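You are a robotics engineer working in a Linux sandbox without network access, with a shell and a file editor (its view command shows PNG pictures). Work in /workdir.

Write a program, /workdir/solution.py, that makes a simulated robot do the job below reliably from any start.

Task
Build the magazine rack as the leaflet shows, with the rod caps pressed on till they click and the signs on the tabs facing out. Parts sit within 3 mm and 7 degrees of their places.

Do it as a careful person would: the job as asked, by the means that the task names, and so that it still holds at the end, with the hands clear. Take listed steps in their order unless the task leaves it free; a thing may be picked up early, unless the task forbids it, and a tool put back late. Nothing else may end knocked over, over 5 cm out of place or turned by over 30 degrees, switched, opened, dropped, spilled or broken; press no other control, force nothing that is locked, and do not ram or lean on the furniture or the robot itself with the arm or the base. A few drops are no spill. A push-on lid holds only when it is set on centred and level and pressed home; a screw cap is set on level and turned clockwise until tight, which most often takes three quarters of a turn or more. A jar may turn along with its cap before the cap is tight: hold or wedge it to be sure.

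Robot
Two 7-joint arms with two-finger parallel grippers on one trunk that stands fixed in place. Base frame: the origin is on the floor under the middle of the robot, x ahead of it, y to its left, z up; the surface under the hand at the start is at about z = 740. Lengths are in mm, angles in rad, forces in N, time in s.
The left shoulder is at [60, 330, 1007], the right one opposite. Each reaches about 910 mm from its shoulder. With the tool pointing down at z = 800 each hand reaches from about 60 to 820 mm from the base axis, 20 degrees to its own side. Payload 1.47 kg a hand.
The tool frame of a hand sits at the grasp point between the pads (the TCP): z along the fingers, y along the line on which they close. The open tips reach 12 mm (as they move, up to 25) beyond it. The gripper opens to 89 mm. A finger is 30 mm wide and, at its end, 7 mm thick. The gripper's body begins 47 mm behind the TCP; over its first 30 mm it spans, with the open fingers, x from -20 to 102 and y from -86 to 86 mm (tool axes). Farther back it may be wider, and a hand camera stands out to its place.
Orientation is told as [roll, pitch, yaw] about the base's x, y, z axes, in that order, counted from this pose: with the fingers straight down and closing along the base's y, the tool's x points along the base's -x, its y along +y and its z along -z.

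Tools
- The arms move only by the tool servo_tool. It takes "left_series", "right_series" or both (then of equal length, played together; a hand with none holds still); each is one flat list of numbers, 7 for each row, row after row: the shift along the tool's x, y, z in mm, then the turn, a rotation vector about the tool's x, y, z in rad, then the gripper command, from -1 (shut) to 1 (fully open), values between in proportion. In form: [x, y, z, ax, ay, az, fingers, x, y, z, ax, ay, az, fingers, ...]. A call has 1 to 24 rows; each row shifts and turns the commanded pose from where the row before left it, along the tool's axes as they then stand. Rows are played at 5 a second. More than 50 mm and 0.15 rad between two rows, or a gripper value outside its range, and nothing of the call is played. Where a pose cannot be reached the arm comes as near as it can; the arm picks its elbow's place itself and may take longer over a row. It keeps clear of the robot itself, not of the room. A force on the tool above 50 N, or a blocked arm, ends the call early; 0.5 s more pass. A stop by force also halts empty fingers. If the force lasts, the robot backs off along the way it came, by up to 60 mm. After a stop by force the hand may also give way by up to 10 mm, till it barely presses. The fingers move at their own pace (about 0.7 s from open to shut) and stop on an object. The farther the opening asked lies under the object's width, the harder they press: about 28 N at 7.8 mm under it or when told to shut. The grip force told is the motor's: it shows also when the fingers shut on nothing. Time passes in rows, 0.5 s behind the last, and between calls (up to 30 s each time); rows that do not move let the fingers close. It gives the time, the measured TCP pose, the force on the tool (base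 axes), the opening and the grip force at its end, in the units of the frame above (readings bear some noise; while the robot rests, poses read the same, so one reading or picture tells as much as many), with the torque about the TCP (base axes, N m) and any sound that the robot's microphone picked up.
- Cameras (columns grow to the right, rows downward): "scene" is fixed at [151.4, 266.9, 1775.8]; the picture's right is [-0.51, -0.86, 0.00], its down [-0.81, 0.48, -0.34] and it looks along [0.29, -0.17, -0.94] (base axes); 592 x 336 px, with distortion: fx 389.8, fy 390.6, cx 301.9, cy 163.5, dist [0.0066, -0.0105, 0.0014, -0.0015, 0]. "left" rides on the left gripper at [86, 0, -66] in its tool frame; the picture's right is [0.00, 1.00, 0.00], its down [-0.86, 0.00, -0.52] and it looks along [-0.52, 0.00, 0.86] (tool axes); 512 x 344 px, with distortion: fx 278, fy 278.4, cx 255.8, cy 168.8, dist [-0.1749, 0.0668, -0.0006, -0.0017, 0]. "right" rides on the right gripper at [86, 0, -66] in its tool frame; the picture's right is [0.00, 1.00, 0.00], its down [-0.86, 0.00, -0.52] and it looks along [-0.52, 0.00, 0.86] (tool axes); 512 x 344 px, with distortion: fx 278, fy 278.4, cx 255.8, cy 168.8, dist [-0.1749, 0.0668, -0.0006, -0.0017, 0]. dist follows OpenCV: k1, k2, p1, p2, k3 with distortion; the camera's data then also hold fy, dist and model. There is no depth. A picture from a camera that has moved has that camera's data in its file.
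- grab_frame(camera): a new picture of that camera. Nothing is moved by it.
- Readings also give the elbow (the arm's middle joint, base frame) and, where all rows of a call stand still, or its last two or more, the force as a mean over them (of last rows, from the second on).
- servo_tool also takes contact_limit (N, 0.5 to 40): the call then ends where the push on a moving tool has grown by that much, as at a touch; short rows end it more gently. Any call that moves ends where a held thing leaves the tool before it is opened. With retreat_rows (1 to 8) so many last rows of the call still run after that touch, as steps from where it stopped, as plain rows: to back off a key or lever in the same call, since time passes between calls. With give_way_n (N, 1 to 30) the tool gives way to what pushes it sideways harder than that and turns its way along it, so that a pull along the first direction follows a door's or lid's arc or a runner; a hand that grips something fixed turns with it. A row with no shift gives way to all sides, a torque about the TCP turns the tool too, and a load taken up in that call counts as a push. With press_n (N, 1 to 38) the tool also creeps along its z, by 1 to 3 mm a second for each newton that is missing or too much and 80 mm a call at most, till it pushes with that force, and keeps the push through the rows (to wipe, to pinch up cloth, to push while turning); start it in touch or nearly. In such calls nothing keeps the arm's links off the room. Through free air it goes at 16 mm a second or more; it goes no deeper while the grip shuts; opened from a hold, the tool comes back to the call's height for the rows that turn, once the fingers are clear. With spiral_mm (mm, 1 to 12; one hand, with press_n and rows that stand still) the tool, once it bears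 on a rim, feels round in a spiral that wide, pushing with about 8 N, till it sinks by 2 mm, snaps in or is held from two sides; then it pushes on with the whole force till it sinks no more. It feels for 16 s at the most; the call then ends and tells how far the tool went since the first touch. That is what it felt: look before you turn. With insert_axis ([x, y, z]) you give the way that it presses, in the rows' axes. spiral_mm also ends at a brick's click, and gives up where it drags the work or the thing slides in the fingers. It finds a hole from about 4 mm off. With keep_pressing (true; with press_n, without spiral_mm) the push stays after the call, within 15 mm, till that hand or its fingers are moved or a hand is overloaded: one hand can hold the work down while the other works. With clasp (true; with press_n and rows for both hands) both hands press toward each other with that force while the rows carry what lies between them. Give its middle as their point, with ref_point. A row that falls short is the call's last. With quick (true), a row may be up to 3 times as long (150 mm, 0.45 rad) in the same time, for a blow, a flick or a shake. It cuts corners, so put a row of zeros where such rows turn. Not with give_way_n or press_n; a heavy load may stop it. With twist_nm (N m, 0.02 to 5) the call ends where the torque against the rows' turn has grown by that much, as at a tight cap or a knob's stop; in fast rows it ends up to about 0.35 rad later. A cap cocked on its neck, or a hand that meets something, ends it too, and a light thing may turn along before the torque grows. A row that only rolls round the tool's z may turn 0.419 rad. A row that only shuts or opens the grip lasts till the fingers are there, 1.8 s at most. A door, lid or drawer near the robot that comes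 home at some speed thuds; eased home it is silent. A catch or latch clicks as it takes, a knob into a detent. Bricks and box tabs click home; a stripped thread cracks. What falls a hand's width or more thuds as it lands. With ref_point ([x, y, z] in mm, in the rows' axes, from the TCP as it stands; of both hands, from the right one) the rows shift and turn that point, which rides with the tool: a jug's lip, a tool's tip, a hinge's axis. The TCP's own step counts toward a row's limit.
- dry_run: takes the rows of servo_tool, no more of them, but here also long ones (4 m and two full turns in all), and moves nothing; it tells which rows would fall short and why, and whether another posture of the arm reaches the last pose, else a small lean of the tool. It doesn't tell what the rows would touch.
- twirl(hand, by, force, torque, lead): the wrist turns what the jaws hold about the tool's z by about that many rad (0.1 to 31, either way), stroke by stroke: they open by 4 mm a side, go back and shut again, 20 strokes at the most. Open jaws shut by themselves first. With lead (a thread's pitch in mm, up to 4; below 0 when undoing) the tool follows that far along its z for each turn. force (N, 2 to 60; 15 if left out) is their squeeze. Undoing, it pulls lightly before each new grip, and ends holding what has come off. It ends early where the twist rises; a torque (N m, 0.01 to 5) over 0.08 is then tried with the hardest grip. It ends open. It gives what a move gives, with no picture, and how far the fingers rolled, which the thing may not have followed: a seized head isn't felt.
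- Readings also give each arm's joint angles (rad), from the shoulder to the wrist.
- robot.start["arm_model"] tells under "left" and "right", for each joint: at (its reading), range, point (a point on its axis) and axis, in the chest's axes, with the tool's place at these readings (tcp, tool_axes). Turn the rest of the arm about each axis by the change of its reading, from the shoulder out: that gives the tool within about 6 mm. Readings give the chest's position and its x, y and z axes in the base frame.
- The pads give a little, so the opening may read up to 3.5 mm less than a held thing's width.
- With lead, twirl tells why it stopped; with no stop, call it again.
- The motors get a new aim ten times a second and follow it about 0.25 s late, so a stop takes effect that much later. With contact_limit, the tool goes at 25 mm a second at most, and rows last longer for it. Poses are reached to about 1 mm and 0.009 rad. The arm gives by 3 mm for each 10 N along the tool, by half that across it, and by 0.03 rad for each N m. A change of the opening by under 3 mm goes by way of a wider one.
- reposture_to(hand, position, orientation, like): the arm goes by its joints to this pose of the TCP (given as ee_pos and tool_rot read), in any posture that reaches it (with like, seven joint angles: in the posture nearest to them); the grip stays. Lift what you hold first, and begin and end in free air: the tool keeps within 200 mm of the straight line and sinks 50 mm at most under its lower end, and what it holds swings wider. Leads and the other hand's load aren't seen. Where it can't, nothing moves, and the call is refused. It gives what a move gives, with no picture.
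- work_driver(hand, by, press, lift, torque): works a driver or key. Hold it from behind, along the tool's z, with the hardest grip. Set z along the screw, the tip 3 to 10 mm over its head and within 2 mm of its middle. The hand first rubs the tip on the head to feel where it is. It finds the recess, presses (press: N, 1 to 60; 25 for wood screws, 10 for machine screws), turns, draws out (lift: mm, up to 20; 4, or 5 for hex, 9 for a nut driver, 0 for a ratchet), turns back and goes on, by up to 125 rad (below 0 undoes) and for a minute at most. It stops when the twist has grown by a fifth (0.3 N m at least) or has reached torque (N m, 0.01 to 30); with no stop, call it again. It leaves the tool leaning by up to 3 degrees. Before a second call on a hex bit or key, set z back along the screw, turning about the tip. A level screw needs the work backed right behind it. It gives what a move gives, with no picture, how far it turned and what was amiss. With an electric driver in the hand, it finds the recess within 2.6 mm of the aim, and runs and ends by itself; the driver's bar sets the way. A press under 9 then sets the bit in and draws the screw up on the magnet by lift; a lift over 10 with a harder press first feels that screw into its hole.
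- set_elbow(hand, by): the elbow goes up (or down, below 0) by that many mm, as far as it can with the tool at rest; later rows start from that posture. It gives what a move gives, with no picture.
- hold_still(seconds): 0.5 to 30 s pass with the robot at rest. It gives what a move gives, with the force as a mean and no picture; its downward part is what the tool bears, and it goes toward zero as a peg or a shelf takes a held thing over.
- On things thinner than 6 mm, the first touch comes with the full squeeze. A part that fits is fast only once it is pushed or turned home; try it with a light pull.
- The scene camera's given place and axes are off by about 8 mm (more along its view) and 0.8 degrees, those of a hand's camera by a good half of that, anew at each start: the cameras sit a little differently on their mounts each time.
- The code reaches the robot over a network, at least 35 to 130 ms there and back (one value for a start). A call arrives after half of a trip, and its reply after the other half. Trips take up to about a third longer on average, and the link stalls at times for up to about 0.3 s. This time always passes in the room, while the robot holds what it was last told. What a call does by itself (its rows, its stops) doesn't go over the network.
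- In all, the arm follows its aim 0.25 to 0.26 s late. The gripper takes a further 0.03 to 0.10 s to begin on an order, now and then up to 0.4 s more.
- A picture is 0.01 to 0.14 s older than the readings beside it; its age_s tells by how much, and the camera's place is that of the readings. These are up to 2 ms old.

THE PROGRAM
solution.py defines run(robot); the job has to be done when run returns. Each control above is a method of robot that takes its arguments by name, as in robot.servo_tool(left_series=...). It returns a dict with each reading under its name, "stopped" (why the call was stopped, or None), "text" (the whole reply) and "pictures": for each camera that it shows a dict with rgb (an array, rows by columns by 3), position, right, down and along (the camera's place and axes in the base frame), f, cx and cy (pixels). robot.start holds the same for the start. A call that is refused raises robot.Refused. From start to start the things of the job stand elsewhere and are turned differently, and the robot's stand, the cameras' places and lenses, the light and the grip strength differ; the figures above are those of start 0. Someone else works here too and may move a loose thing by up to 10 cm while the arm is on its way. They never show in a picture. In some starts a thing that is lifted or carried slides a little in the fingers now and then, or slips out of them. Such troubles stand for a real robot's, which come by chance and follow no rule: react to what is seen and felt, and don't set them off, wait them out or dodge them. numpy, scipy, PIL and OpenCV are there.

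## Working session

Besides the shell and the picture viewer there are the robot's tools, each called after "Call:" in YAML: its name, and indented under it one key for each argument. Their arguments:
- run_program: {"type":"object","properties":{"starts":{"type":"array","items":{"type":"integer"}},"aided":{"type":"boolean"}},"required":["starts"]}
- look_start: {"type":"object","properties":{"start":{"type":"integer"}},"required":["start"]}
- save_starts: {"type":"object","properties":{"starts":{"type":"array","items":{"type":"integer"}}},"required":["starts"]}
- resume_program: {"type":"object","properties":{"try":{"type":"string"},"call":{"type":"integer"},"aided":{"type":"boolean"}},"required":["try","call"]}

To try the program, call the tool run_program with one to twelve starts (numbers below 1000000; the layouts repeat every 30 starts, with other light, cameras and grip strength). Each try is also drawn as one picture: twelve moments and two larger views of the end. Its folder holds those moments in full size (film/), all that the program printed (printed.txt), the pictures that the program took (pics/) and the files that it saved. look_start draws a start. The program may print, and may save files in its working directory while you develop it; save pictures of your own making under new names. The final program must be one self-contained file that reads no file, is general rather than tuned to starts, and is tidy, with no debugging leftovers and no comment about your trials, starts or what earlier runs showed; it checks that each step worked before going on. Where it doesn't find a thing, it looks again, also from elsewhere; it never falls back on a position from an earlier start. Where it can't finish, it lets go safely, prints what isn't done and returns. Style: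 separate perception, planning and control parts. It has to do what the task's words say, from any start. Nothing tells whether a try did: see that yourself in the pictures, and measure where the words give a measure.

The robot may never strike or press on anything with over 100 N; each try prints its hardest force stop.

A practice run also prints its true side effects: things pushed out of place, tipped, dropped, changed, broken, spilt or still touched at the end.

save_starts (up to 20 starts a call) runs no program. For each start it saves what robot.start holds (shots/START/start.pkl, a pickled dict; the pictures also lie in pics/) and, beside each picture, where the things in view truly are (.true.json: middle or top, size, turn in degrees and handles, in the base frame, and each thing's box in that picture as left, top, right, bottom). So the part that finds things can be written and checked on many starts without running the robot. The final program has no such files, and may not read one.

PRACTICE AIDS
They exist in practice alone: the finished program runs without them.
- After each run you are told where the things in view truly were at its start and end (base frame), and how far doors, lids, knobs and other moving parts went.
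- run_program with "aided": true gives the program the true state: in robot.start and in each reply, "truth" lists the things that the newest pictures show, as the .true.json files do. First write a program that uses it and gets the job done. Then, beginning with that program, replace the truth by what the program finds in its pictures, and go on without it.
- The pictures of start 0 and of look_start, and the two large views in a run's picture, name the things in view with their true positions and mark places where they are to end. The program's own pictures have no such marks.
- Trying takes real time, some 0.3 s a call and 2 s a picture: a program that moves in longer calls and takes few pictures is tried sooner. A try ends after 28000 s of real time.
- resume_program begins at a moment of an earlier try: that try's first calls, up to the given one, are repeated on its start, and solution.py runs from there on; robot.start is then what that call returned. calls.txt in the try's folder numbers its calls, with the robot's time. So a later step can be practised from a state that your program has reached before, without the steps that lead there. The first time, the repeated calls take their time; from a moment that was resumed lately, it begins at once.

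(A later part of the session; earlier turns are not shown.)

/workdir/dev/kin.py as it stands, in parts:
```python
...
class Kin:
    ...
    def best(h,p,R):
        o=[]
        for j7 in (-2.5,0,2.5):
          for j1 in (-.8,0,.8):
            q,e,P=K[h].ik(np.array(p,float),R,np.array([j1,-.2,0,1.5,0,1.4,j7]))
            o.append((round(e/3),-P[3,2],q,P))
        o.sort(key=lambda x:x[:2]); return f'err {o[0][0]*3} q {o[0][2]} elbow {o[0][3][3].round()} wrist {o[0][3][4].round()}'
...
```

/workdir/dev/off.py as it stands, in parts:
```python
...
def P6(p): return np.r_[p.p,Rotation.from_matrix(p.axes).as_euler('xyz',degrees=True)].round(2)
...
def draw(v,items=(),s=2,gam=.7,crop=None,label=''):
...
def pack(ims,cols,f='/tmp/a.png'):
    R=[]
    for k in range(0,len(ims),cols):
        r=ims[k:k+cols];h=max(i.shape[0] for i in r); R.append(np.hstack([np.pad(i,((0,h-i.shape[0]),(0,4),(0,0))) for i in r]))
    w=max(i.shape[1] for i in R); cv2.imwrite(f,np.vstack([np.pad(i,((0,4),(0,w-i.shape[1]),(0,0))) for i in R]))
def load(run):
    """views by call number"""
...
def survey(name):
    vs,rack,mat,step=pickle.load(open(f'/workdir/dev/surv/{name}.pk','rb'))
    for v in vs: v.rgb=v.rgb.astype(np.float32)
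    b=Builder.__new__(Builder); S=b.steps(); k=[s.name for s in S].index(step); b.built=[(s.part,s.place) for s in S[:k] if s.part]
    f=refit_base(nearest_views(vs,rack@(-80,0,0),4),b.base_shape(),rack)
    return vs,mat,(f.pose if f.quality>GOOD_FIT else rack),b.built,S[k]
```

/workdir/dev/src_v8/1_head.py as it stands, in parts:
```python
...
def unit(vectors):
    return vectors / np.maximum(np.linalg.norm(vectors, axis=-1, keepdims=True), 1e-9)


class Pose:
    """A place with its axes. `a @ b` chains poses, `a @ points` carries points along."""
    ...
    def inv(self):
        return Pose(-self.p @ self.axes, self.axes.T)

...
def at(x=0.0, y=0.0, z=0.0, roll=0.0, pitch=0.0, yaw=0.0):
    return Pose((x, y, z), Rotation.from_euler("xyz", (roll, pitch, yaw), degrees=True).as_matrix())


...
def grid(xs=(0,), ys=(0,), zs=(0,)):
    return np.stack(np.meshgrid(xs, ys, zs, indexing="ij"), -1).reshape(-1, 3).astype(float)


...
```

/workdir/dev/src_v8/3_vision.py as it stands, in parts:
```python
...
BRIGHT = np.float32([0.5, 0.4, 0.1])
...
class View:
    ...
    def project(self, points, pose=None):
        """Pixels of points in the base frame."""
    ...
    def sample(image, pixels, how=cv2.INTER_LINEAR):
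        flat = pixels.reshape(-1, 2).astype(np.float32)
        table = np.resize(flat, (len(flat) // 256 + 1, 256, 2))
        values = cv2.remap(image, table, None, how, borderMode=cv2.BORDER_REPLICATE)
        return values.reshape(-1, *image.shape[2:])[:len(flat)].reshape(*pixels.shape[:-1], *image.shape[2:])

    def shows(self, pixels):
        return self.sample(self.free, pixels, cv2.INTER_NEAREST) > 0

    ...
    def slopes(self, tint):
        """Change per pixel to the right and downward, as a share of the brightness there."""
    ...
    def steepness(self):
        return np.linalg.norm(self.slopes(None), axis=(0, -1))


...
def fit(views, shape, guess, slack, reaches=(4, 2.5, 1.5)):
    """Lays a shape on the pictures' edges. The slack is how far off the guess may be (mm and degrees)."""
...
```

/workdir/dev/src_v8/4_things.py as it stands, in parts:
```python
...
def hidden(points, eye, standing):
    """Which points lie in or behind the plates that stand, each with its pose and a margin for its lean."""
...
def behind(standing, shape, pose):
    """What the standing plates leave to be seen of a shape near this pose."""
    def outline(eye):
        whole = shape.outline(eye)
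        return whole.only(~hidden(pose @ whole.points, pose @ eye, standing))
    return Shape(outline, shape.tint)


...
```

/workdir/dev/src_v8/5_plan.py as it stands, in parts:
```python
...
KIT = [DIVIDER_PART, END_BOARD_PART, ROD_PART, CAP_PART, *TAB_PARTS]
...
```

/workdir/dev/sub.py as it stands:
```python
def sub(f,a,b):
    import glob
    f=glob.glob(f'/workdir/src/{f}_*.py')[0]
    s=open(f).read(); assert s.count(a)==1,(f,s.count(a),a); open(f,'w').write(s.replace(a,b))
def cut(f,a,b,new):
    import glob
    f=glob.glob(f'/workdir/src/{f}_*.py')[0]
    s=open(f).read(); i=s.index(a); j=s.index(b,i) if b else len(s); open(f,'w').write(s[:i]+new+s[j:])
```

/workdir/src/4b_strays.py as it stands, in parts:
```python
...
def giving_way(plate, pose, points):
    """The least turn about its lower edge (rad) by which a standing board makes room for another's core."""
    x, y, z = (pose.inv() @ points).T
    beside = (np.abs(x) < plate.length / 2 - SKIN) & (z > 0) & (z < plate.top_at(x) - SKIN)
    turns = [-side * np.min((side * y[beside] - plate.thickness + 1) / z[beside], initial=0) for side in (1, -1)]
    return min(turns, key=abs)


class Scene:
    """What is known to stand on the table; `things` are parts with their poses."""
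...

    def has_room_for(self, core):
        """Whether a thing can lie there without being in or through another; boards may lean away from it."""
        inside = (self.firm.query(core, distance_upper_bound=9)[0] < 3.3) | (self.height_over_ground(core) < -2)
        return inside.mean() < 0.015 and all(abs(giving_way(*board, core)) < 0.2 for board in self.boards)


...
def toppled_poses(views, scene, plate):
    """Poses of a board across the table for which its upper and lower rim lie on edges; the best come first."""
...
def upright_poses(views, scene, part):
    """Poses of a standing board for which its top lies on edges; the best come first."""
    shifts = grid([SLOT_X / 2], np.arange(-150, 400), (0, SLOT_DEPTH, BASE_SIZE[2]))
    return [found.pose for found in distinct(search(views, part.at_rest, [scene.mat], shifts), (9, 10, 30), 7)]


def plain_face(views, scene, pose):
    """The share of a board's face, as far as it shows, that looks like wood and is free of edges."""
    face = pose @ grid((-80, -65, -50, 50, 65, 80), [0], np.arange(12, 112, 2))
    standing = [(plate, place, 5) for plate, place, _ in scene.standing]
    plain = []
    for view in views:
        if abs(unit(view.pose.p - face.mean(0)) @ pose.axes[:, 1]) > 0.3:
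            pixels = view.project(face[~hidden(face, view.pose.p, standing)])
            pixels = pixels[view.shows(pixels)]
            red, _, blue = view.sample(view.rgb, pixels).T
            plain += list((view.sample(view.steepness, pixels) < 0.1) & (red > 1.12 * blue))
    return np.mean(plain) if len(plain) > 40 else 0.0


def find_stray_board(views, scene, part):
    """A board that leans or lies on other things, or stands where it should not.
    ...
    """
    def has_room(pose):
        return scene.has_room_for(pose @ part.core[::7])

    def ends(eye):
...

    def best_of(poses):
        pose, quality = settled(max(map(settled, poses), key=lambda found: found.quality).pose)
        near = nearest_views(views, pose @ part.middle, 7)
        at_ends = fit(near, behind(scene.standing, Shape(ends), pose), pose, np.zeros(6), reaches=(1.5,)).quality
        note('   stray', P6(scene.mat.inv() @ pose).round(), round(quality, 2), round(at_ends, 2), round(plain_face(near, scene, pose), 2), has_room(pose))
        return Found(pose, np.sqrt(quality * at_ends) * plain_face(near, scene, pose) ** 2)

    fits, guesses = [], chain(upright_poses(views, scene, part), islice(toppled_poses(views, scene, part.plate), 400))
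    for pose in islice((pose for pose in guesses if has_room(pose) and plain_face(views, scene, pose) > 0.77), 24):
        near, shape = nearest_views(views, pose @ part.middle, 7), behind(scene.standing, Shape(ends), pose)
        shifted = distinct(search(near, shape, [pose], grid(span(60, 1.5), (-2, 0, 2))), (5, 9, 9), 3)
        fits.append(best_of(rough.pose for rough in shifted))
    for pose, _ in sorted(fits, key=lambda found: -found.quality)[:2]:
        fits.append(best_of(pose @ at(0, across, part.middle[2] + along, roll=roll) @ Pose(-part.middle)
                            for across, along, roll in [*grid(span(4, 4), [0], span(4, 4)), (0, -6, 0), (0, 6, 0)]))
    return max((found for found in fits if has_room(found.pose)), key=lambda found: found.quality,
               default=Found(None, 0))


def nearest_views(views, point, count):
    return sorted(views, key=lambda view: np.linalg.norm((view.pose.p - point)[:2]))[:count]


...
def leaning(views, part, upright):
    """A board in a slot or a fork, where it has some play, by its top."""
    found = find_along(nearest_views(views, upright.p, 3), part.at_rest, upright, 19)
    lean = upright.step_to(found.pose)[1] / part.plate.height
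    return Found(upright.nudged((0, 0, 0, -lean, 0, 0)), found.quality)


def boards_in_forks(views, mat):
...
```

View /tmp/a.png

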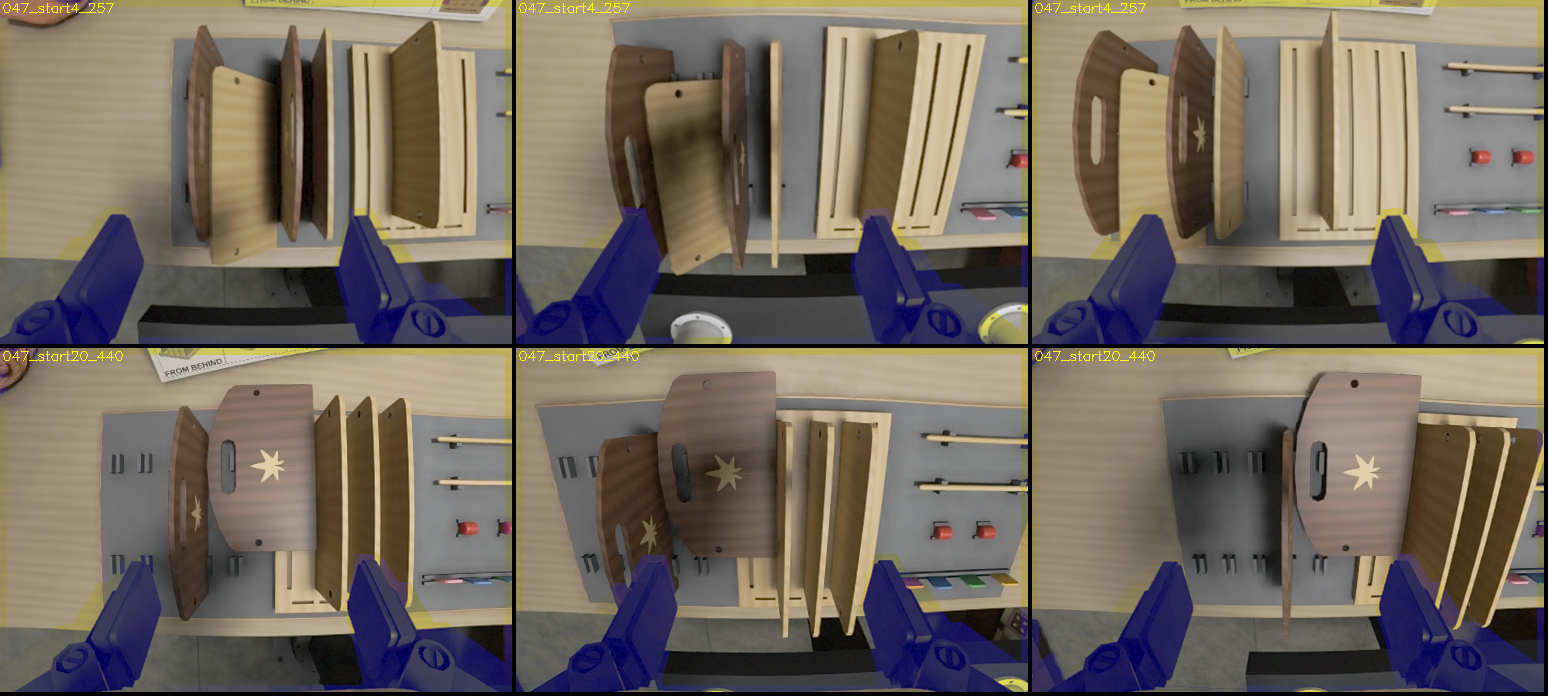

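```bash
cd /workdir && cat > /tmp/v.py <<'E'
exec(open('/workdir/dev/off.py').read())
note=lambda *a:0
from multiprocessing import Pool
def one(a):
    name,guess=a
    vs,mat,rack,built,step=survey(name); part=step.part; out=[name]
    seen=[(p,leaning(vs,p,rack@pl).pose) for p,pl in built]+list(boards_in_forks(vs,mat))
    out.append([(p.name,P6(mat.inv()@q).round().tolist()) for p,q in seen])
    sc=Scene(mat,rack,seen); best=None
    for dy in (-8,0,8):
      for dx in (-8,0,8):
        pose=mat@at(*np.add(guess,(dx,dy,0,0,0,0)))
        for _ in range(3):
            near=nearest_views(vs,pose@part.middle,7); f=fit(near,behind(sc.standing,part.whole,pose),pose,(3,3,3,3,2,2)); pose=f.pose
        if not best or f.quality>best.quality: best=f
    pose=best.pose; near=nearest_views(vs,pose@part.middle,7)
    out.append((P6(mat.inv()@pose),best.quality,plain_face(near,sc,pose),plain_face(vs,sc,pose),sc.has_room_for(pose@part.core[::7])))
    T=P6(mat.inv()@pose)
    for k,p in enumerate(islice(toppled_poses(vs,sc,part.plate),400)):
        P=P6(mat.inv()@p)
        if abs(P[1]-T[1])<14 and abs(P[3]-T[3])<8: out.append((k,P,round(plain_face(vs,sc,p),2),sc.has_room_for(p@part.core[::7])))
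    return out,[draw(v,[(behind(sc.standing,part.whole,pose),pose)],s=1,gam=.6) for v in near[:3]]
ims=[]
for out,im in Pool(2).map(one,[('047_start4_257',(-39,225,2,-40,0,0)),('047_start20_440',(70,46,27,-93,0,0)),('047_start20_342',(14,46,27,-93.5,0,0))]):
    print(*out,sep='\n  '); ims+=im
pack(ims,3)
E
python3 -W ignore /tmp/v.py
```

```text
047_start4_257
  [('divider', [12.0, 41.0, 10.0, 0.0, -0.0, -0.0]), ('divider', [0.0, 163.0, 0.0, -3.0, 0.0, 0.0]), ('end board', [-0.0, 211.0, 0.0, 0.0, 0.0, 0.0]), ('end board', [0.0, 307.0, 0.0, -3.0, 0.0, 0.0])]
  (array([-39.29, 223.18,   2.25, -42.47,   0.2 ,   0.05]), np.float64(0.760038240917782), np.float64(0.782051282051282), np.float64(0.782051282051282), True)
  (25, array([  6., 232.,   0., -38.,   0.,   0.]), np.float64(0.72), True)
  (46, array([  6., 212.,  18., -50.,   0.,   0.]), np.float64(0.62), True)
  (127, array([  6. , 224. ,  16. , -50. ,   2.5, -12. ]), np.float64(0.61), False)
047_start20_440
  [('divider', [12.0, 42.0, 10.0, 2.0, -0.0, 0.0]), ('divider', [12.0, 0.0, 10.0, 0.0, -0.0, 0.0]), ('divider', [12.0, -42.0, 10.0, -0.0, -0.0, 0.0]), ('end board', [0.0, 211.0, -0.0, -2.0, 0.0, 0.0])]
  (array([ 71.12,  45.62,  25.24, -92.02,   0.11,   0.55]), np.float64(0.8622448979591837), np.float64(0.9989112683723462), np.float64(0.9990034877927254), True)
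  (17, array([  6. ,  50. ,  28. , -96. ,  -5. ,  -4.5]), np.float64(0.71), np.False_)
  (29, array([  6. ,  58. ,  36. , -94. ,  -2.5,   0. ]), np.float64(0.57), True)
  (33, array([  6. ,  40. ,  28. , -92. ,  -2.5,  15. ]), np.float64(0.62), False)
047_start20_342
  [('divider', [12.0, 42.0, 10.0, 0.0, -0.0, 0.0]), ('divider', [12.0, 0.0, 10.0, 0.0, -0.0, 0.0]), ('divider', [12.0, -42.0, 10.0, -0.0, -0.0, 0.0]), ('end board', [0.0, 211.0, -0.0, 0.0, 0.0, -0.0])]
  (array([ 14.06,  45.8 ,  27.68, -93.65,   0.24,   0.68]), np.float64(0.7603603603603604), np.float64(0.982174688057041), np.float64(0.9764125068568295), True)
  (5, array([  6. ,  48. ,  24. , -92. ,  -2.5,   3. ]), np.float64(1.0), np.False_)
  (15, array([  6. ,  58. ,  34. , -96. ,   2.5,  -3. ]), np.float64(1.0), False)
```

View /tmp/a.png

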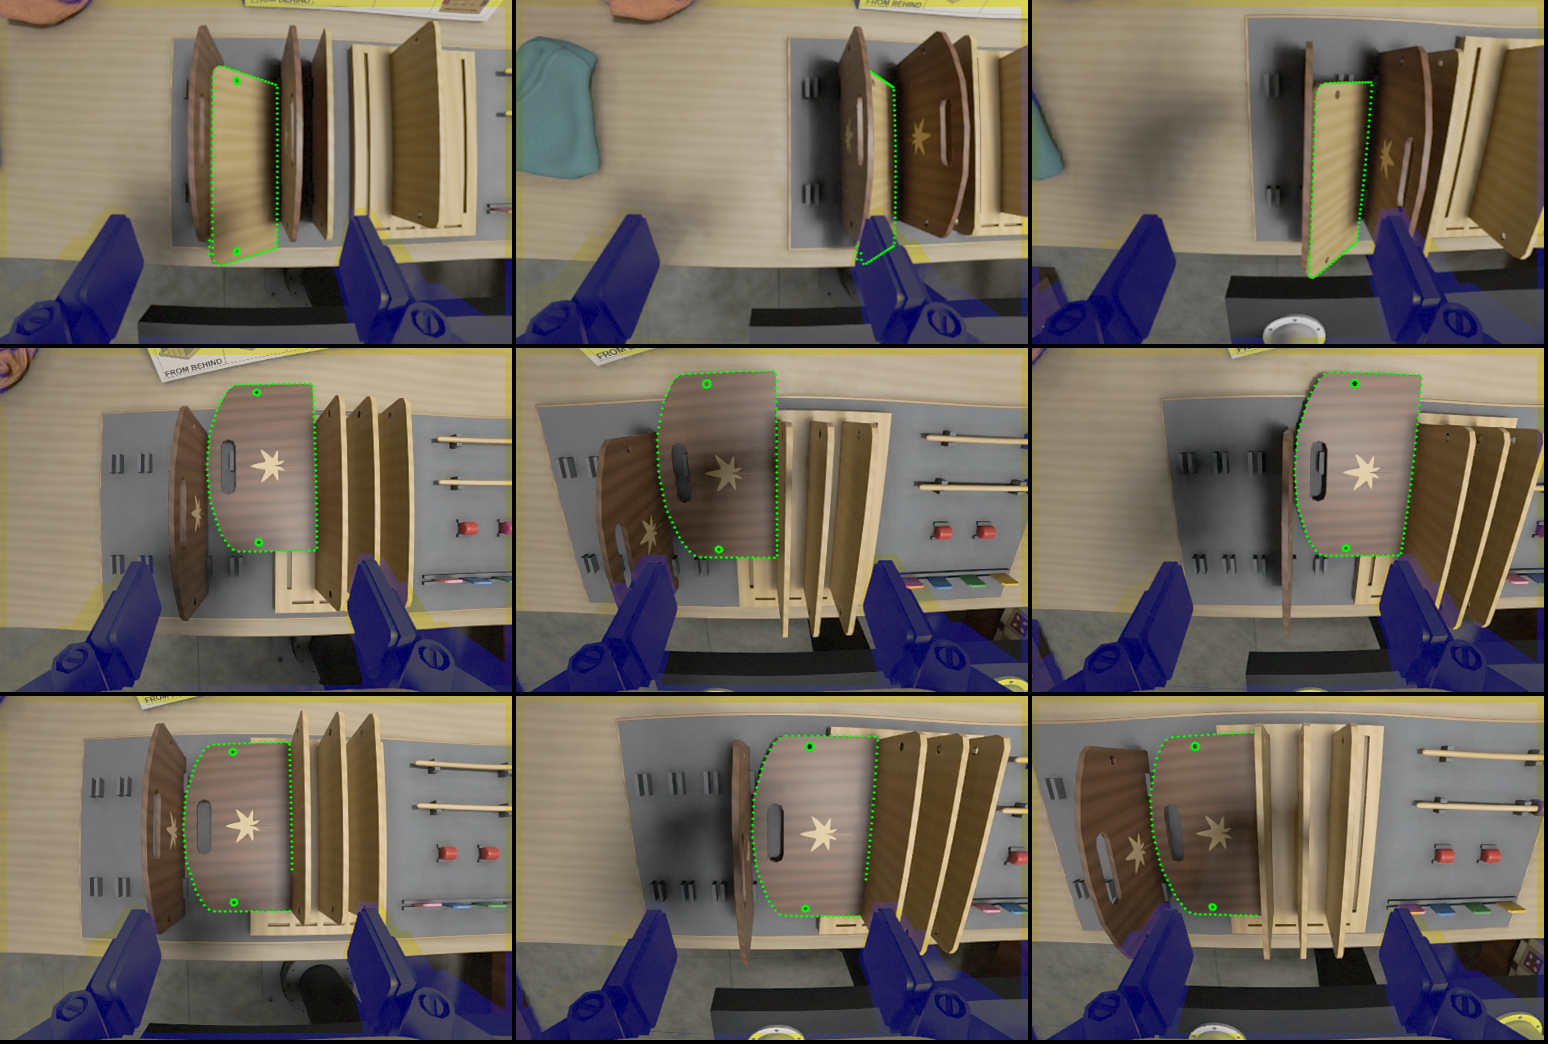

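```bash
cd /workdir && sed -n 1,200p src/3_vision.py
```

```text
# ---------------------------------------------------------------------------------------------
# Perception: cameras and the fitting of outlines
# ---------------------------------------------------------------------------------------------

BRIGHT = np.float32([0.5, 0.4, 0.1])
LUMA = np.float32([0.3, 0.59, 0.11])
GAMMA = 2.2
GOOD_FIT = 0.6                     # the share of an outline that lies on edges when the thing is found,
FAIR_FIT = 0.4                     # and the share that will do where it is known to be


class Camera:
    """A hand camera, with what is known of the errors in its given place and of its colour cast."""

    def __init__(self):
        self.mount_error = np.zeros(6)
        self.offsets = []
        self.grey = np.ones(3, np.float32)

    def note_offset(self, given_tool, read_tool):
        self.offsets.append(np.r_[given_tool.p - read_tool.p, rotvec_of(given_tool.axes @ read_tool.axes.T)])

    def tool_pose(self, given_tool):
        offset = np.median(self.offsets, axis=0)
        return Pose(given_tool.p - offset[:3], rotation(-offset[3:]) @ given_tool.axes)


class View:
    """One picture of a hand camera."""

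    def __init__(self, picture, camera, read_tool, gap):
        self.rgb = picture["rgb"].astype(np.float32) / camera.grey
        self.focal = np.array([picture["f"], picture.get("fy", picture["f"])])
        self.centre = np.array([picture["cx"], picture["cy"]])
        self.distortion = picture.get("dist", np.zeros(5))
        axes = np.array([picture["right"], picture["down"], picture["along"]]).T
        self.given_tool = Pose(picture["position"], rotation(rotvec_of(axes))) @ CAMERA_MOUNT.inv()
        self.camera = camera
        camera.note_offset(self.given_tool, read_tool)
        self.update()
        self.free = self._free_of_fingers(gap)
        self._slopes = {}

    def update(self):
        self.tool = self.camera.tool_pose(self.given_tool)
        self.pose = (self.tool @ CAMERA_MOUNT).nudged(self.camera.mount_error)

    def _free_of_fingers(self, gap):
        covered = np.ones(self.rgb.shape[:2], np.uint8)
        covered[5:-5, 5:-5] = 0
        tip = tip_reach(gap) - 1.3
        for sections in (((0, 0, 8), (17, 0, 9)), ((17, 0, 13), (40, -1, 14)), ((36, -1, 18), (62, -gap / 6, 34))):
            corners = np.array([(x, gap / 2 + y, tip - back) for back, *ys in sections for y in ys for x in (-16, 17)])
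            for side in (1, -1):
                pixels = self.project(self.tool @ (corners * (1, side, 1)))
                cv2.fillConvexPoly(covered, cv2.convexHull(np.round(pixels).astype(np.int32)), 1)
        return 1 - cv2.dilate(covered, np.ones((5, 5), np.uint8))

    def project(self, points, pose=None):
        """Pixels of points in the base frame."""
        local = (pose or self.pose).inv() @ points
        depth = np.maximum(local[..., 2], 1e-3)
        x, y = np.clip(local[..., 0] / depth, -2, 2), np.clip(local[..., 1] / depth, -2, 2)
        k1, k2, p1, p2, k3 = self.distortion
        r2 = x * x + y * y
        gain = 1 + r2 * (k1 + r2 * (k2 + r2 * k3))
        u = x * gain + 2 * p1 * x * y + p2 * (r2 + 2 * x * x)
        v = y * gain + 2 * p2 * x * y + p1 * (r2 + 2 * y * y)
        return np.stack([u, v], -1) * self.focal + self.centre

    def on_plane(self, pixel, plane):
        """The point of a plane that a pixel shows, in the plane's frame."""
        lens = np.array([[self.focal[0], 0, self.centre[0]], [0, self.focal[1], self.centre[1]], [0, 0, 1]])
        flat = cv2.undistortPoints(np.float64(pixel).reshape(1, 1, 2), lens, np.float64(self.distortion))
        eye = plane.inv() @ self.pose
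        ray = eye.axes @ np.r_[flat.ravel(), 1]
        return eye.p - ray * eye.p[2] / min(ray[2], -1e-3)

    @staticmethod
    def sample(image, pixels, how=cv2.INTER_LINEAR):
        flat = pixels.reshape(-1, 2).astype(np.float32)
        table = np.resize(flat, (len(flat) // 256 + 1, 256, 2))
        values = cv2.remap(image, table, None, how, borderMode=cv2.BORDER_REPLICATE)
        return values.reshape(-1, *image.shape[2:])[:len(flat)].reshape(*pixels.shape[:-1], *image.shape[2:])

    def shows(self, pixels):
        return self.sample(self.free, pixels, cv2.INTER_NEAREST) > 0

    def colours(self, points):
        """The colours at those of the points that are in view."""
        pixels = self.project(points)
        return self.sample(self.rgb, pixels)[self.shows(pixels)]

    def from_above(self, plane, xs, ys):
        """The picture as it falls on a plane's grid (rows along x), and where it is valid."""
        pixels = self.project(plane @ grid(xs, ys)).reshape(len(xs), len(ys), 2)
        return self.sample(self.rgb, pixels), self.shows(pixels)

    def layers(self, tint):
        return self.rgb if tint is None else (self.rgb @ np.float32(tint))[..., None]

    def slopes(self, tint):
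        """Change per pixel to the right and downward, as a share of the brightness there."""
        key = None if tint is None else tuple(tint)
        if key not in self._slopes:
            smooth = cv2.GaussianBlur(self.layers(tint), (0, 0), 0.8).reshape(*self.free.shape, -1)
            level = cv2.GaussianBlur(self.rgb @ BRIGHT, (0, 0), 2)[..., None] + 15
            self._slopes[key] = [np.gradient(smooth, axis=axis) / level for axis in (1, 0)]
        return self._slopes[key]

    @cached_property
    def steepness(self):
        return np.linalg.norm(self.slopes(None), axis=(0, -1))


class Outline(NamedTuple):
    """Short pieces of edge: where they lie, which way they run and which way is outside."""
    points: np.ndarray
    along: np.ndarray
    outward: np.ndarray

    def placed(self, pose):
        return Outline(pose @ self.points, self.along @ pose.axes.T, self.outward @ pose.axes.T)

    def only(self, keep):
        return Outline(*(part[keep] for part in self))

    def seen_in(self, view):
        """Pixels, directions and outward normals in a picture."""
        pixels = view.project(self.points)
        along = unit(view.project(self.points + 0.5 * self.along) - pixels)
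        normal = along[:, ::-1] * (1, -1)
        outside = ((view.project(self.points + 0.5 * self.outward) - pixels) * normal).sum(1)
        return pixels, along, normal * np.where(outside < 0, -1, 1)[:, None]


def joined(outlines):
    return Outline(*(np.concatenate(parts) for parts in zip(*outlines)))


def edge(a, b, outward, step):
    a, b = np.array(a, float), np.array(b, float)
    count = max(1, int(round(np.linalg.norm(b - a) / step)))
    share = (np.arange(count)[:, None] + 0.5) / count
    return Outline(a + share * (b - a), np.tile(unit(b - a), (count, 1)), np.tile(outward, (count, 1)).astype(float))


def silhouette(vertices, eye, step):
    """The outline of a convex body as seen from a point."""
    middle = vertices.mean(0)
    forward = unit(middle - eye)
    across = np.linalg.svd(forward[None])[2][1:]
    rays = vertices - eye
    ring = vertices[ConvexHull(rays @ across.T / np.maximum(rays @ forward, 1)[:, None]).vertices]
    pieces = []
    for a, b in zip(ring, np.roll(ring, -1, 0)):
        outward = unit(np.cross(b - a, a - eye))
        pieces.append(edge(a, b, outward * np.sign(outward @ (a - middle)), step))
    return joined(pieces)


class Shape(NamedTuple):
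    """How a thing looks: its outline for an eye in its frame, and a tint that is stronger inside it."""
    outline: Callable
    tint: object = None

    def placed(self, pose, view):
        return self.outline(pose.inv() @ view.pose.p).placed(pose)


class Found(NamedTuple):
    pose: Pose
    quality: float


def edge_strength(view, shape, pose, shifts):
    """How well the outline lies on edges of the picture, for each of many shifts of the pose."""
    outline = shape.placed(pose, view)
    _, along, normal = outline.seen_in(view)
    pixels = view.project(outline.points + shifts[:, None])
    right, down = (view.sample(slope, pixels) for slope in view.slopes(shape.tint))
    across = right * normal[:, :1] + down * normal[:, 1:]
    lengthwise = np.linalg.norm(right * along[:, :1] + down * along[:, 1:], axis=-1)
    across = np.linalg.norm(across, axis=-1) if shape.tint is None else -across[..., 0]
    strength = np.maximum(across - lengthwise, 0)
    shown = view.shows(pixels)
    return (shown * strength / (strength + 0.06)).sum(1) / np.maximum(shown.sum(1), max(0.5 * shown.shape[1], 1))


def search(views, shape, poses, shifts):
    """For each shift (in the poses' own axes), the best of the poses; the best fitting come first."""
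    scores = np.array([np.mean([edge_strength(view, shape, pose, shifts @ pose.axes.T) for view in views], axis=0)
                       for pose in poses])
    best = scores.max(0)
    for index in np.argsort(-best):
        yield Found(poses[scores[:, index].argmax()] @ Pose(shifts[index]), best[index])


def nearby_edges(view, outline, tint, reach):
    """The edges of a picture within so many pixels of an outline: pixels, normals, found, in view."""
```

```bash
cd /workdir && cat > /tmp/v.py <<'E'
exec(open('/workdir/dev/off.py').read())
note=lambda *a:0
vs,mat,rack,built,step=survey('047_start4_257'); part=step.part
seen=[(p,leaning(vs,p,rack@pl).pose) for p,pl in built]+list(boards_in_forks(vs,mat)); scene=Scene(mat,rack,seen)
pose=mat@at(-39.29, 223.18,   2.25, -42.47,   0.2 ,   0.05)
face = pose @ grid((-80, -65, -50, 50, 65, 80), [0], np.arange(12, 112, 2))
standing = [(plate, place, 5) for plate, place, _ in scene.standing]
for view in vs:
    if abs(unit(view.pose.p - face.mean(0)) @ pose.axes[:, 1]) > 0.3:
        pixels = view.project(face[~hidden(face, view.pose.p, standing)])
        pixels = pixels[view.shows(pixels)]
        if not len(pixels): continue
        c = view.sample(view.rgb, pixels); st=view.sample(view.steepness, pixels); ok=(st<.1)&(c[:,0]>1.12*c[:,2])
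        print((mat.inv()@view.pose.p).round(),len(pixels),ok.mean().round(2),(st<.1).mean().round(2),np.sort((c[~ok]@BRIGHT).round())[::6])
E
python3 -W ignore /tmp/v.py; cat dev/ts.py
```

```text
[-43. 412. 426.] 122 0.49 0.49 [ 20.  24.  29.  39.  50.  60.  72.  84.  98. 106. 111.]
[ 98. 332. 383.] 300 0.72 0.72 [ 16.  21.  26.  32.  38.  44.  50.  55.  61.  66.  71.  78.  85.  93. 104.]
[-42. 253. 426.] 300 0.72 0.72 [ 8. 12. 17. 20. 25. 30. 37. 42. 47. 53. 61. 67. 74. 83. 96.]
[ 98. 171. 382.] 234 0.98 0.98 [17.]
[-43.  92. 426.] 94 1.0 1.0 []
[ 98.  12. 385.] 42 0.95 0.95 [108.]
# python3 dev/ts.py [-v] [-p] names : take_stock over cached surveys
exec(open('/workdir/dev/off.py').read())
from multiprocessing import Pool
VERB='-v' in sys.argv; PICKS='-p' in sys.argv
def one(name):
    global note
    out=[]; note=lambda *a: out.append(' '.join(map(str,a))) if VERB and 'cand' not in a[0] else 0
    vs,mat,rack,built,step=survey(name); t=time.time()
    things,strays=take_stock(vs,mat,rack,built,None)
    line=f'{name} {step.name} {time.time()-t:.0f}s lack {sum(p.count for p in KIT)-len(things)} '+' '.join(f'{k.name[:3]}{P6(mat.inv()@p).round().astype(int).tolist()}' for k,p in strays)
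    if PICKS:
        for k,p in strays:
            t=time.time(); w='right' if k is ROD_PART or (k.plate is TAB and rack.p[1]>=135) else 'left'
            old=[]
            for side,_,pk in islice(ranked_picks(Scene(mat,rack,things),k,[p],w),60):
                if is_near(p@pk.tool,old,40,.14) or len(old)>3: continue
                old.append(p@pk.tool); c=pk.cost
                tl=p@pk.tool; line+=f"\n     {c:.1f} {side} grasp {P6(pk.grasp@FINGERS_DOWN).round()} open {pk.opening:.0f} axis {tl.axes[:,2]} at {(mat.inv()@tl.p).round()} {time.time()-t:.1f}s"
    c=strays[0][1]@strays[0][0].middle if strays else rack.p
    v=nearest_views(vs,c,1)[0]
    return '\n'.join([line]+out),draw(v,[(k.whole,p) for k,p in strays],s=1,label=name)
names=[a for a in sys.argv[1:] if a[0]!='-']
names=[os.path.basename(f)[:-3] for n in names for f in sorted(glob.glob(f'dev/surv/{n}.pk'))]
R=Pool(2).map(one,names,1)
for t,_ in R: print(t)
pack([i for _,i in R],4)
```

```bash
cd /workdir && cat > /tmp/cands.py <<'E'
# dump proposals with their gate values, and the best fit from each of the first ones
exec(open('/workdir/dev/off.py').read())
note=lambda *a:0
from multiprocessing import Pool
def one(name):
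    vs,mat,rack,built,step=survey(name); part=step.part
    if not part.is_board: return None
    seen=[(p,leaning(vs,p,rack@pl).pose) for p,pl in built]
    for p,q in boards_in_forks(vs,mat):
        if sum(k is p for k,_ in seen)<p.count: seen.append((p,q))
    if sum(p is part for p,_ in seen)>=part.count: return None
    sc=Scene(mat,rack,seen)
    G=list(chain(upright_poses(vs,sc,part),islice(toppled_poses(vs,sc,part.plate),400)))
    return name,[(p.name,q.p,q.axes) for p,q in seen],[(g.p,g.axes) for g in G]
names=[os.path.basename(f)[:-3] for f in sorted(glob.glob('dev/surv/*.pk'))]
R={r[0]:r[1:] for r in Pool(2).imap(one,names,1) if r}
pickle.dump(R,open('dev/props.pk','wb')); print(len(R))
E
time python3 -W ignore /tmp/cands.py
```

```text
Still running in the background as job /tmp/bash_jobs.1000/dec5d649e464 (pid 12015).
```

```bash
cd /workdir && cat /tmp/bash_jobs.1000/dec5d649e464/stdout && cat > dev/tc.py <<'E'
# board finder on cached proposals; stores all candidates in dev/cands_<tag>.pk
exec(open('/workdir/dev/off.py').read())
from multiprocessing import Pool
R=pickle.load(open('dev/props.pk','rb')); KINDS={p.name:p for p in KIT}
def setup(name):
    vs,mat,rack,built,step=survey(name); seen,G=R[name]
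    return vs,Scene(mat,rack,[(KINDS[n],Pose(p,a)) for n,p,a in seen]),step.part,[Pose(p,a) for p,a in G]
def one(name):
    global note,upright_poses,toppled_poses
    vs,sc,part,G=setup(name); out=[]; t=time.time()
    note=lambda *a: out.append(a[1:]) if a[0]=='   stray' else 0
    upright_poses=lambda *a:[]; toppled_poses=lambda *a:G
    f=find_stray_board(vs,sc,part)
    return name,(P6(sc.mat.inv()@f.pose) if f.pose else np.zeros(6)),f.quality,out,time.time()-t
if __name__=='__main__' and len(sys.argv)>1:
    import fnmatch
    names=[n for n in R if any(fnmatch.fnmatch(n,a) for a in sys.argv[2:] or ['*'])]
    pickle.dump(Pool(2).map(one,names,1),open(f'dev/cands_{sys.argv[1]}.pk','wb'))
E
time python3 -W ignore dev/tc.py old
```

```text
84
real	7m44.307s
user	15m1.301s
sys	0m3.421s
```

```bash
cd /workdir && cat > dev/cc.py <<'E'
import pickle,sys,numpy as np
def show(r):
    name,P,q,out,t=r
    other=max([np.sqrt(o[1]*o[2])*o[3]**2 for o in out if o[4] and np.abs(o[0]-P).max()>12],default=0)
    hits=[k for k,o in enumerate(out) if np.abs(o[0]-P).max()<4]
    return f"{P.round().astype(int).tolist()} q{q:.2f} r{hits[0] if hits else -1} o{other:.2f}"
A=pickle.load(open(f'dev/cands_{sys.argv[1]}.pk','rb'))
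if len(sys.argv)==2:
    for r in A: print(r[0].replace('start',''),show(r))
else:
    B={r[0]:r for r in pickle.load(open(f'dev/cands_{sys.argv[2]}.pk','rb'))}; d=[]
    for r in A:
        if r[0] not in B: continue
        s=B[r[0]]
        if (r[2]>.5)!=(s[2]>.5) or (r[2]>.5 and np.abs(r[1]-s[1]).max()>4) or (s[2]>.42 and s[2]<.55): print(r[0].replace('start',''),show(r),'|',show(s))
        elif r[2]>.5: d.append(s[2]-r[2])
    print(len(d),'same; dq',np.mean(d).round(3),np.min(d).round(3),'time',np.mean([r[4] for r in A]).round(),np.mean([r[4] for r in B.values()]).round())
E
python3 dev/cc.py old | awk '{q=substr($8,2); if (q<0.6) print}' 
```

```text
031_6_74 [6, 247, 10, -7, 0, 0] q0.44 r24 o0.38
035_4_192 [5, 228, 2, -40, 0, 0] q0.56 r1 o0.25
035_4_229 [1, 190, 1, 9, 0, 0] q0.57 r10 o0.53
035_4_266 [6, 228, 2, -40, 0, 0] q0.56 r2 o0.44
035_5_504 [9, -387, 1, -11, 0, 0] q0.27 r14 o0.23
035_5_541 [25, 16, 24, 5, -3, 0] q0.34 r7 o0.30
035_5_579 [36, 14, 27, -6, -7, 0] q0.32 r8 o0.27
047_20_342 [12, 206, 15, 85, 0, 1] q0.41 r0 o0.23
047_20_379 [12, 205, 16, 85, 1, 1] q0.44 r0 o0.36
047_20_440 [25, -28, 24, 3, -1, 0] q0.33 r11 o0.31
047_20_477 [1, 215, 23, 6, -1, 0] q0.32 r14 o0.33
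047_4_257 [12, -2, 18, -20, -1, 0] q0.26 r1 o0.22
047_4_294 [12, -1, 17, -20, 0, 0] q0.31 r1 o0.26
047_4_331 [12, -2, 17, -20, 0, 0] q0.32 r6 o0.25
```

```bash
cd /workdir && cat > /tmp/e.py <<'E'
import sys; sys.argv=['x']
exec(open('/workdir/dev/tc.py').read())
note=lambda *a:0
A={r[0]:r for r in pickle.load(open('dev/cands_old.pk','rb'))}
TRUE={'047_start4_257':(-39.3,223.2,2.25,-42.5,.2,0),'047_start4_294':(-39.3,223.2,2.25,-42.5,.2,0),'047_start4_331':(-39.3,223.2,2.25,-42.5,.2,0),'047_start20_440':(71.1,45.6,25.2,-92,.1,.55),'047_start20_477':(71.1,45.6,25.2,-92,.1,.55),'047_start20_342':(14,45.8,27.7,-93.65,.24,.68),'047_start20_379':(14,45.8,27.7,-93.65,.24,.68)}
def band(v,s):
    return np.linalg.norm([g-cv2.GaussianBlur(g,(0,0),s) for g in v.slopes(None)],axis=(0,-1))
def job(name):
    _,P,q,out,_=A[name]
    if name in TRUE: P=np.array(TRUE[name])
    elif q<.5: return None
    vs,sc,part,G=setup(name)
    F=[o for o in out if o[4] and np.abs(o[0]-P).max()>12]; F=sorted(F,key=lambda o:-o[1]*o[2]*o[3])[:6]
    res=[]; base=[v.steepness.copy() for v in vs]
    for s,th in VAR:
        for v,b in zip(vs,base): v.steepness=b if not s else band(v,s)*(.1/th)
        pf=lambda P:(lambda p:plain_face(nearest_views(vs,p@part.middle,7),sc,p))(sc.mat@at(*P))
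        res.append((pf(P),max([np.sqrt(o[1]*o[2])*pf(o[0])**2 for o in F],default=0),np.mean([pf(o[0]) for o in F] or [.8])))
    return res
VAR=[(0,.1),(2,.03),(2,.045),(2,.06),(3,.045),(3,.06),(1.5,.025),(1.5,.035)]
X=np.array([r for r in Pool(2).map(job,list(A),1) if r])
for k,v in enumerate(VAR): print(v,'true',np.percentile(X[:,k,0],(0,5,25,50)),'false score',np.percentile(X[:,k,1],(50,90,97,100)),'false plain',X[:,k,2].mean().round(3))
E
time python3 -W ignore /tmp/e.py
```

```text
(0, 0.1) true [0.77 0.8  1.   1.  ] false score [0.32 0.52 0.61 0.66] false plain 0.903
(2, 0.03) true [0.68 0.9  0.94 0.97] false score [0.29 0.52 0.63 0.76] false plain 0.784
(2, 0.045) true [0.77 0.95 0.99 1.  ] false score [0.3  0.52 0.63 0.82] false plain 0.841
(2, 0.06) true [0.87 0.96 1.   1.  ] false score [0.31 0.52 0.63 0.84] false plain 0.877
(3, 0.045) true [0.53 0.9  0.93 0.98] false score [0.29 0.52 0.63 0.76] false plain 0.781
(3, 0.06) true [0.66 0.93 0.98 1.  ] false score [0.3  0.52 0.63 0.81] false plain 0.832
(1.5, 0.025) true [0.77 0.92 0.96 0.98] false score [0.3  0.52 0.63 0.79] false plain 0.813
(1.5, 0.035) true [0.85 0.95 0.99 1.  ] false score [0.31 0.52 0.63 0.83] false plain 0.852
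real	1m25.748s
user	2m27.594s
sys	0m19.869s
```

```bash
cd /workdir && cat > /tmp/ed.py <<'E'
exec(open('dev/sub.py').read())
sub('3','''    def steepness(self):
        return np.linalg.norm(self.slopes(None), axis=(0, -1))''','''    def sharpness(self):
        """The slopes without their gentle part, which comes from soft shadows."""
        return np.linalg.norm([slope - cv2.GaussianBlur(slope, (0, 0), 2) for slope in self.slopes(None)], axis=(0, -1))''')
sub('4b','(view.sample(view.steepness, pixels) < 0.1)','(view.sample(view.sharpness, pixels) < 0.055)')
sub('4b','def has_room_for(self, core):','def has_room_for(self, core, overlap=0.015):')
sub('4b','inside.mean() < 0.015 and','inside.mean() < overlap and')
sub('4b','''    def has_room(pose):
        return scene.has_room_for(pose @ part.core[::7])
''','''    def likely(guess):
        return next((pose for pose in (guess @ at(x) for x in (0, -50, 50))
                     if scene.has_room_for(pose @ core, 0.12) and plain_face(views, scene, pose) > 0.8), None)
''')
sub('4b','has_room(pose))\n        return Found','scene.has_room_for(pose @ core))\n        return Found')
sub('4b','''    fits, guesses = [], chain(upright_poses(views, scene, part), islice(toppled_poses(views, scene, part.plate), 400))
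    for pose in islice((pose for pose in guesses if has_room(pose) and plain_face(views, scene, pose) > 0.77), 24):
''','''    fits, core = [], part.core[::7]
    guesses = chain(upright_poses(views, scene, part), islice(toppled_poses(views, scene, part.plate), 400))
    for pose in islice(filter(None, map(likely, guesses)), 30):
''')
sub('4b','''    for pose, _ in sorted(fits, key=lambda found: -found.quality)[:2]:
''','''    for pose, _ in sorted(fits, key=lambda found: -found.quality)[:3]:
''')
sub('4b','if has_room(found.pose)), key','if scene.has_room_for(found.pose @ core)), key')
E
python3 /tmp/ed.py; grep -n "steepness" src/*.py; time python3 -W ignore dev/tc.py new '047*' '031_start6*' '035_start4*' '035_start5_5*'; python3 dev/cc.py old new
```

```text
031_6_74 [6, 247, 10, -7, 0, 0] q0.44 r24 o0.38 | [4, 215, 23, -23, 1, 0] q0.42 r9 o0.40
035_4_229 [1, 190, 1, 9, 0, 0] q0.57 r10 o0.53 | [5, 228, 2, -40, 0, 0] q0.84 r3 o0.42
047_20_342 [12, 206, 15, 85, 0, 1] q0.41 r0 o0.23 | [14, 46, 28, -94, 0, 1] q0.80 r4 o0.40
047_20_379 [12, 205, 16, 85, 1, 1] q0.44 r0 o0.36 | [12, 205, 16, 85, 1, 1] q0.44 r3 o0.28
047_20_440 [25, -28, 24, 3, -1, 0] q0.33 r11 o0.31 | [71, 46, 25, -92, 0, 0] q0.85 r5 o0.43
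047_20_477 [1, 215, 23, 6, -1, 0] q0.32 r14 o0.33 | [71, 46, 25, -92, 0, 0] q0.90 r1 o0.46
047_4_257 [12, -2, 18, -20, -1, 0] q0.26 r1 o0.22 | [-39, 223, 2, -42, 0, 0] q0.77 r1 o0.28
047_4_294 [12, -1, 17, -20, 0, 0] q0.31 r1 o0.26 | [-39, 224, 2, -42, 0, 0] q0.77 r6 o0.41
047_4_331 [12, -2, 17, -20, 0, 0] q0.32 r6 o0.25 | [-39, 223, 3, -43, 0, 0] q0.75 r1 o0.37
7 same; dq 0.113 -0.034 time 11.0 17.0
real	2m48.855s
user	5m13.168s
sys	0m1.340s
```

```bash
cd /workdir && cat > /tmp/e.py <<'E'
import sys; sys.argv=['x']
exec(open('/workdir/dev/tc.py').read())
vs,sc,part,G=setup('047_start20_379'); T=np.array((14,45.8,27.7,-93.65,.24,.68)); core=part.core[::7]
print([(p.name,P6(sc.mat.inv()@q).round().tolist()) for p,q in sc.things])
for k,p in enumerate(G+[sc.mat@at(*T)]):
    P=P6(sc.mat.inv()@p)
    if abs(P[1]-T[1])<16 and abs(P[3]-T[3])<10:
        c=p@core; print(k,P,round(plain_face(vs,sc,p),2),((sc.firm.query(c,distance_upper_bound=9)[0]<3.3)).mean().round(3),[round(giving_way(*b,c),2) for b in sc.boards])
for o in [r for r in pickle.load(open('dev/cands_new.pk','rb')) if r[0]=='047_start20_379'][0][3]:
    if abs(o[0][3])>70: print(o)
E
python3 -W ignore /tmp/e.py
```

```text
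[('divider', [12.0, 42.0, 10.0, 0.0, -0.0, 0.0]), ('divider', [12.0, 0.0, 10.0, 0.0, -0.0, 0.0]), ('divider', [12.0, -42.0, 10.0, -0.0, -0.0, 0.0]), ('end board', [0.0, 211.0, -0.0, 0.0, 0.0, -0.0])]
13 [  6.   46.   20.  -90.    0.    1.5] 1.0 0.155 [np.float64(0.08), np.float64(-0.0), np.float64(-0.0), np.float64(0.0)]
20 [  6.   58.   34.  -96.    2.5  -3. ] 1.0 0.0 [np.float64(-0.0), np.float64(-0.0), np.float64(-0.0), np.float64(-0.32)]
21 [  6.   54.   20.  -90.    0.   -4.5] 1.0 0.166 [np.float64(-0.0), np.float64(-0.0), np.float64(-0.0), np.float64(-0.15)]
132 [  6.   34.   26.  -90.   -5.  -19.5] 0.98 0.055 [np.float64(1.76), np.float64(0.07), np.float64(-0.0), np.float64(0.0)]
407 [ 14.    45.8   27.7  -93.65   0.24   0.68] 1.0 0.0 [np.float64(-0.0), np.float64(-0.0), np.float64(-0.0), np.float64(0.0)]
(array([ 12., 205.,  16.,  85.,   1.,   1.]), np.float64(0.41), np.float64(0.5), np.float64(0.99), True)
(array([ 16.,  47.,  20., -80.,   4.,   4.]), np.float64(0.24), np.float64(0.33), np.float64(1.0), np.False_)
(array([ 12., 215.,  14.,  85.,   0.,   1.]), np.float64(0.49), np.float64(0.65), np.float64(0.94), False)
```

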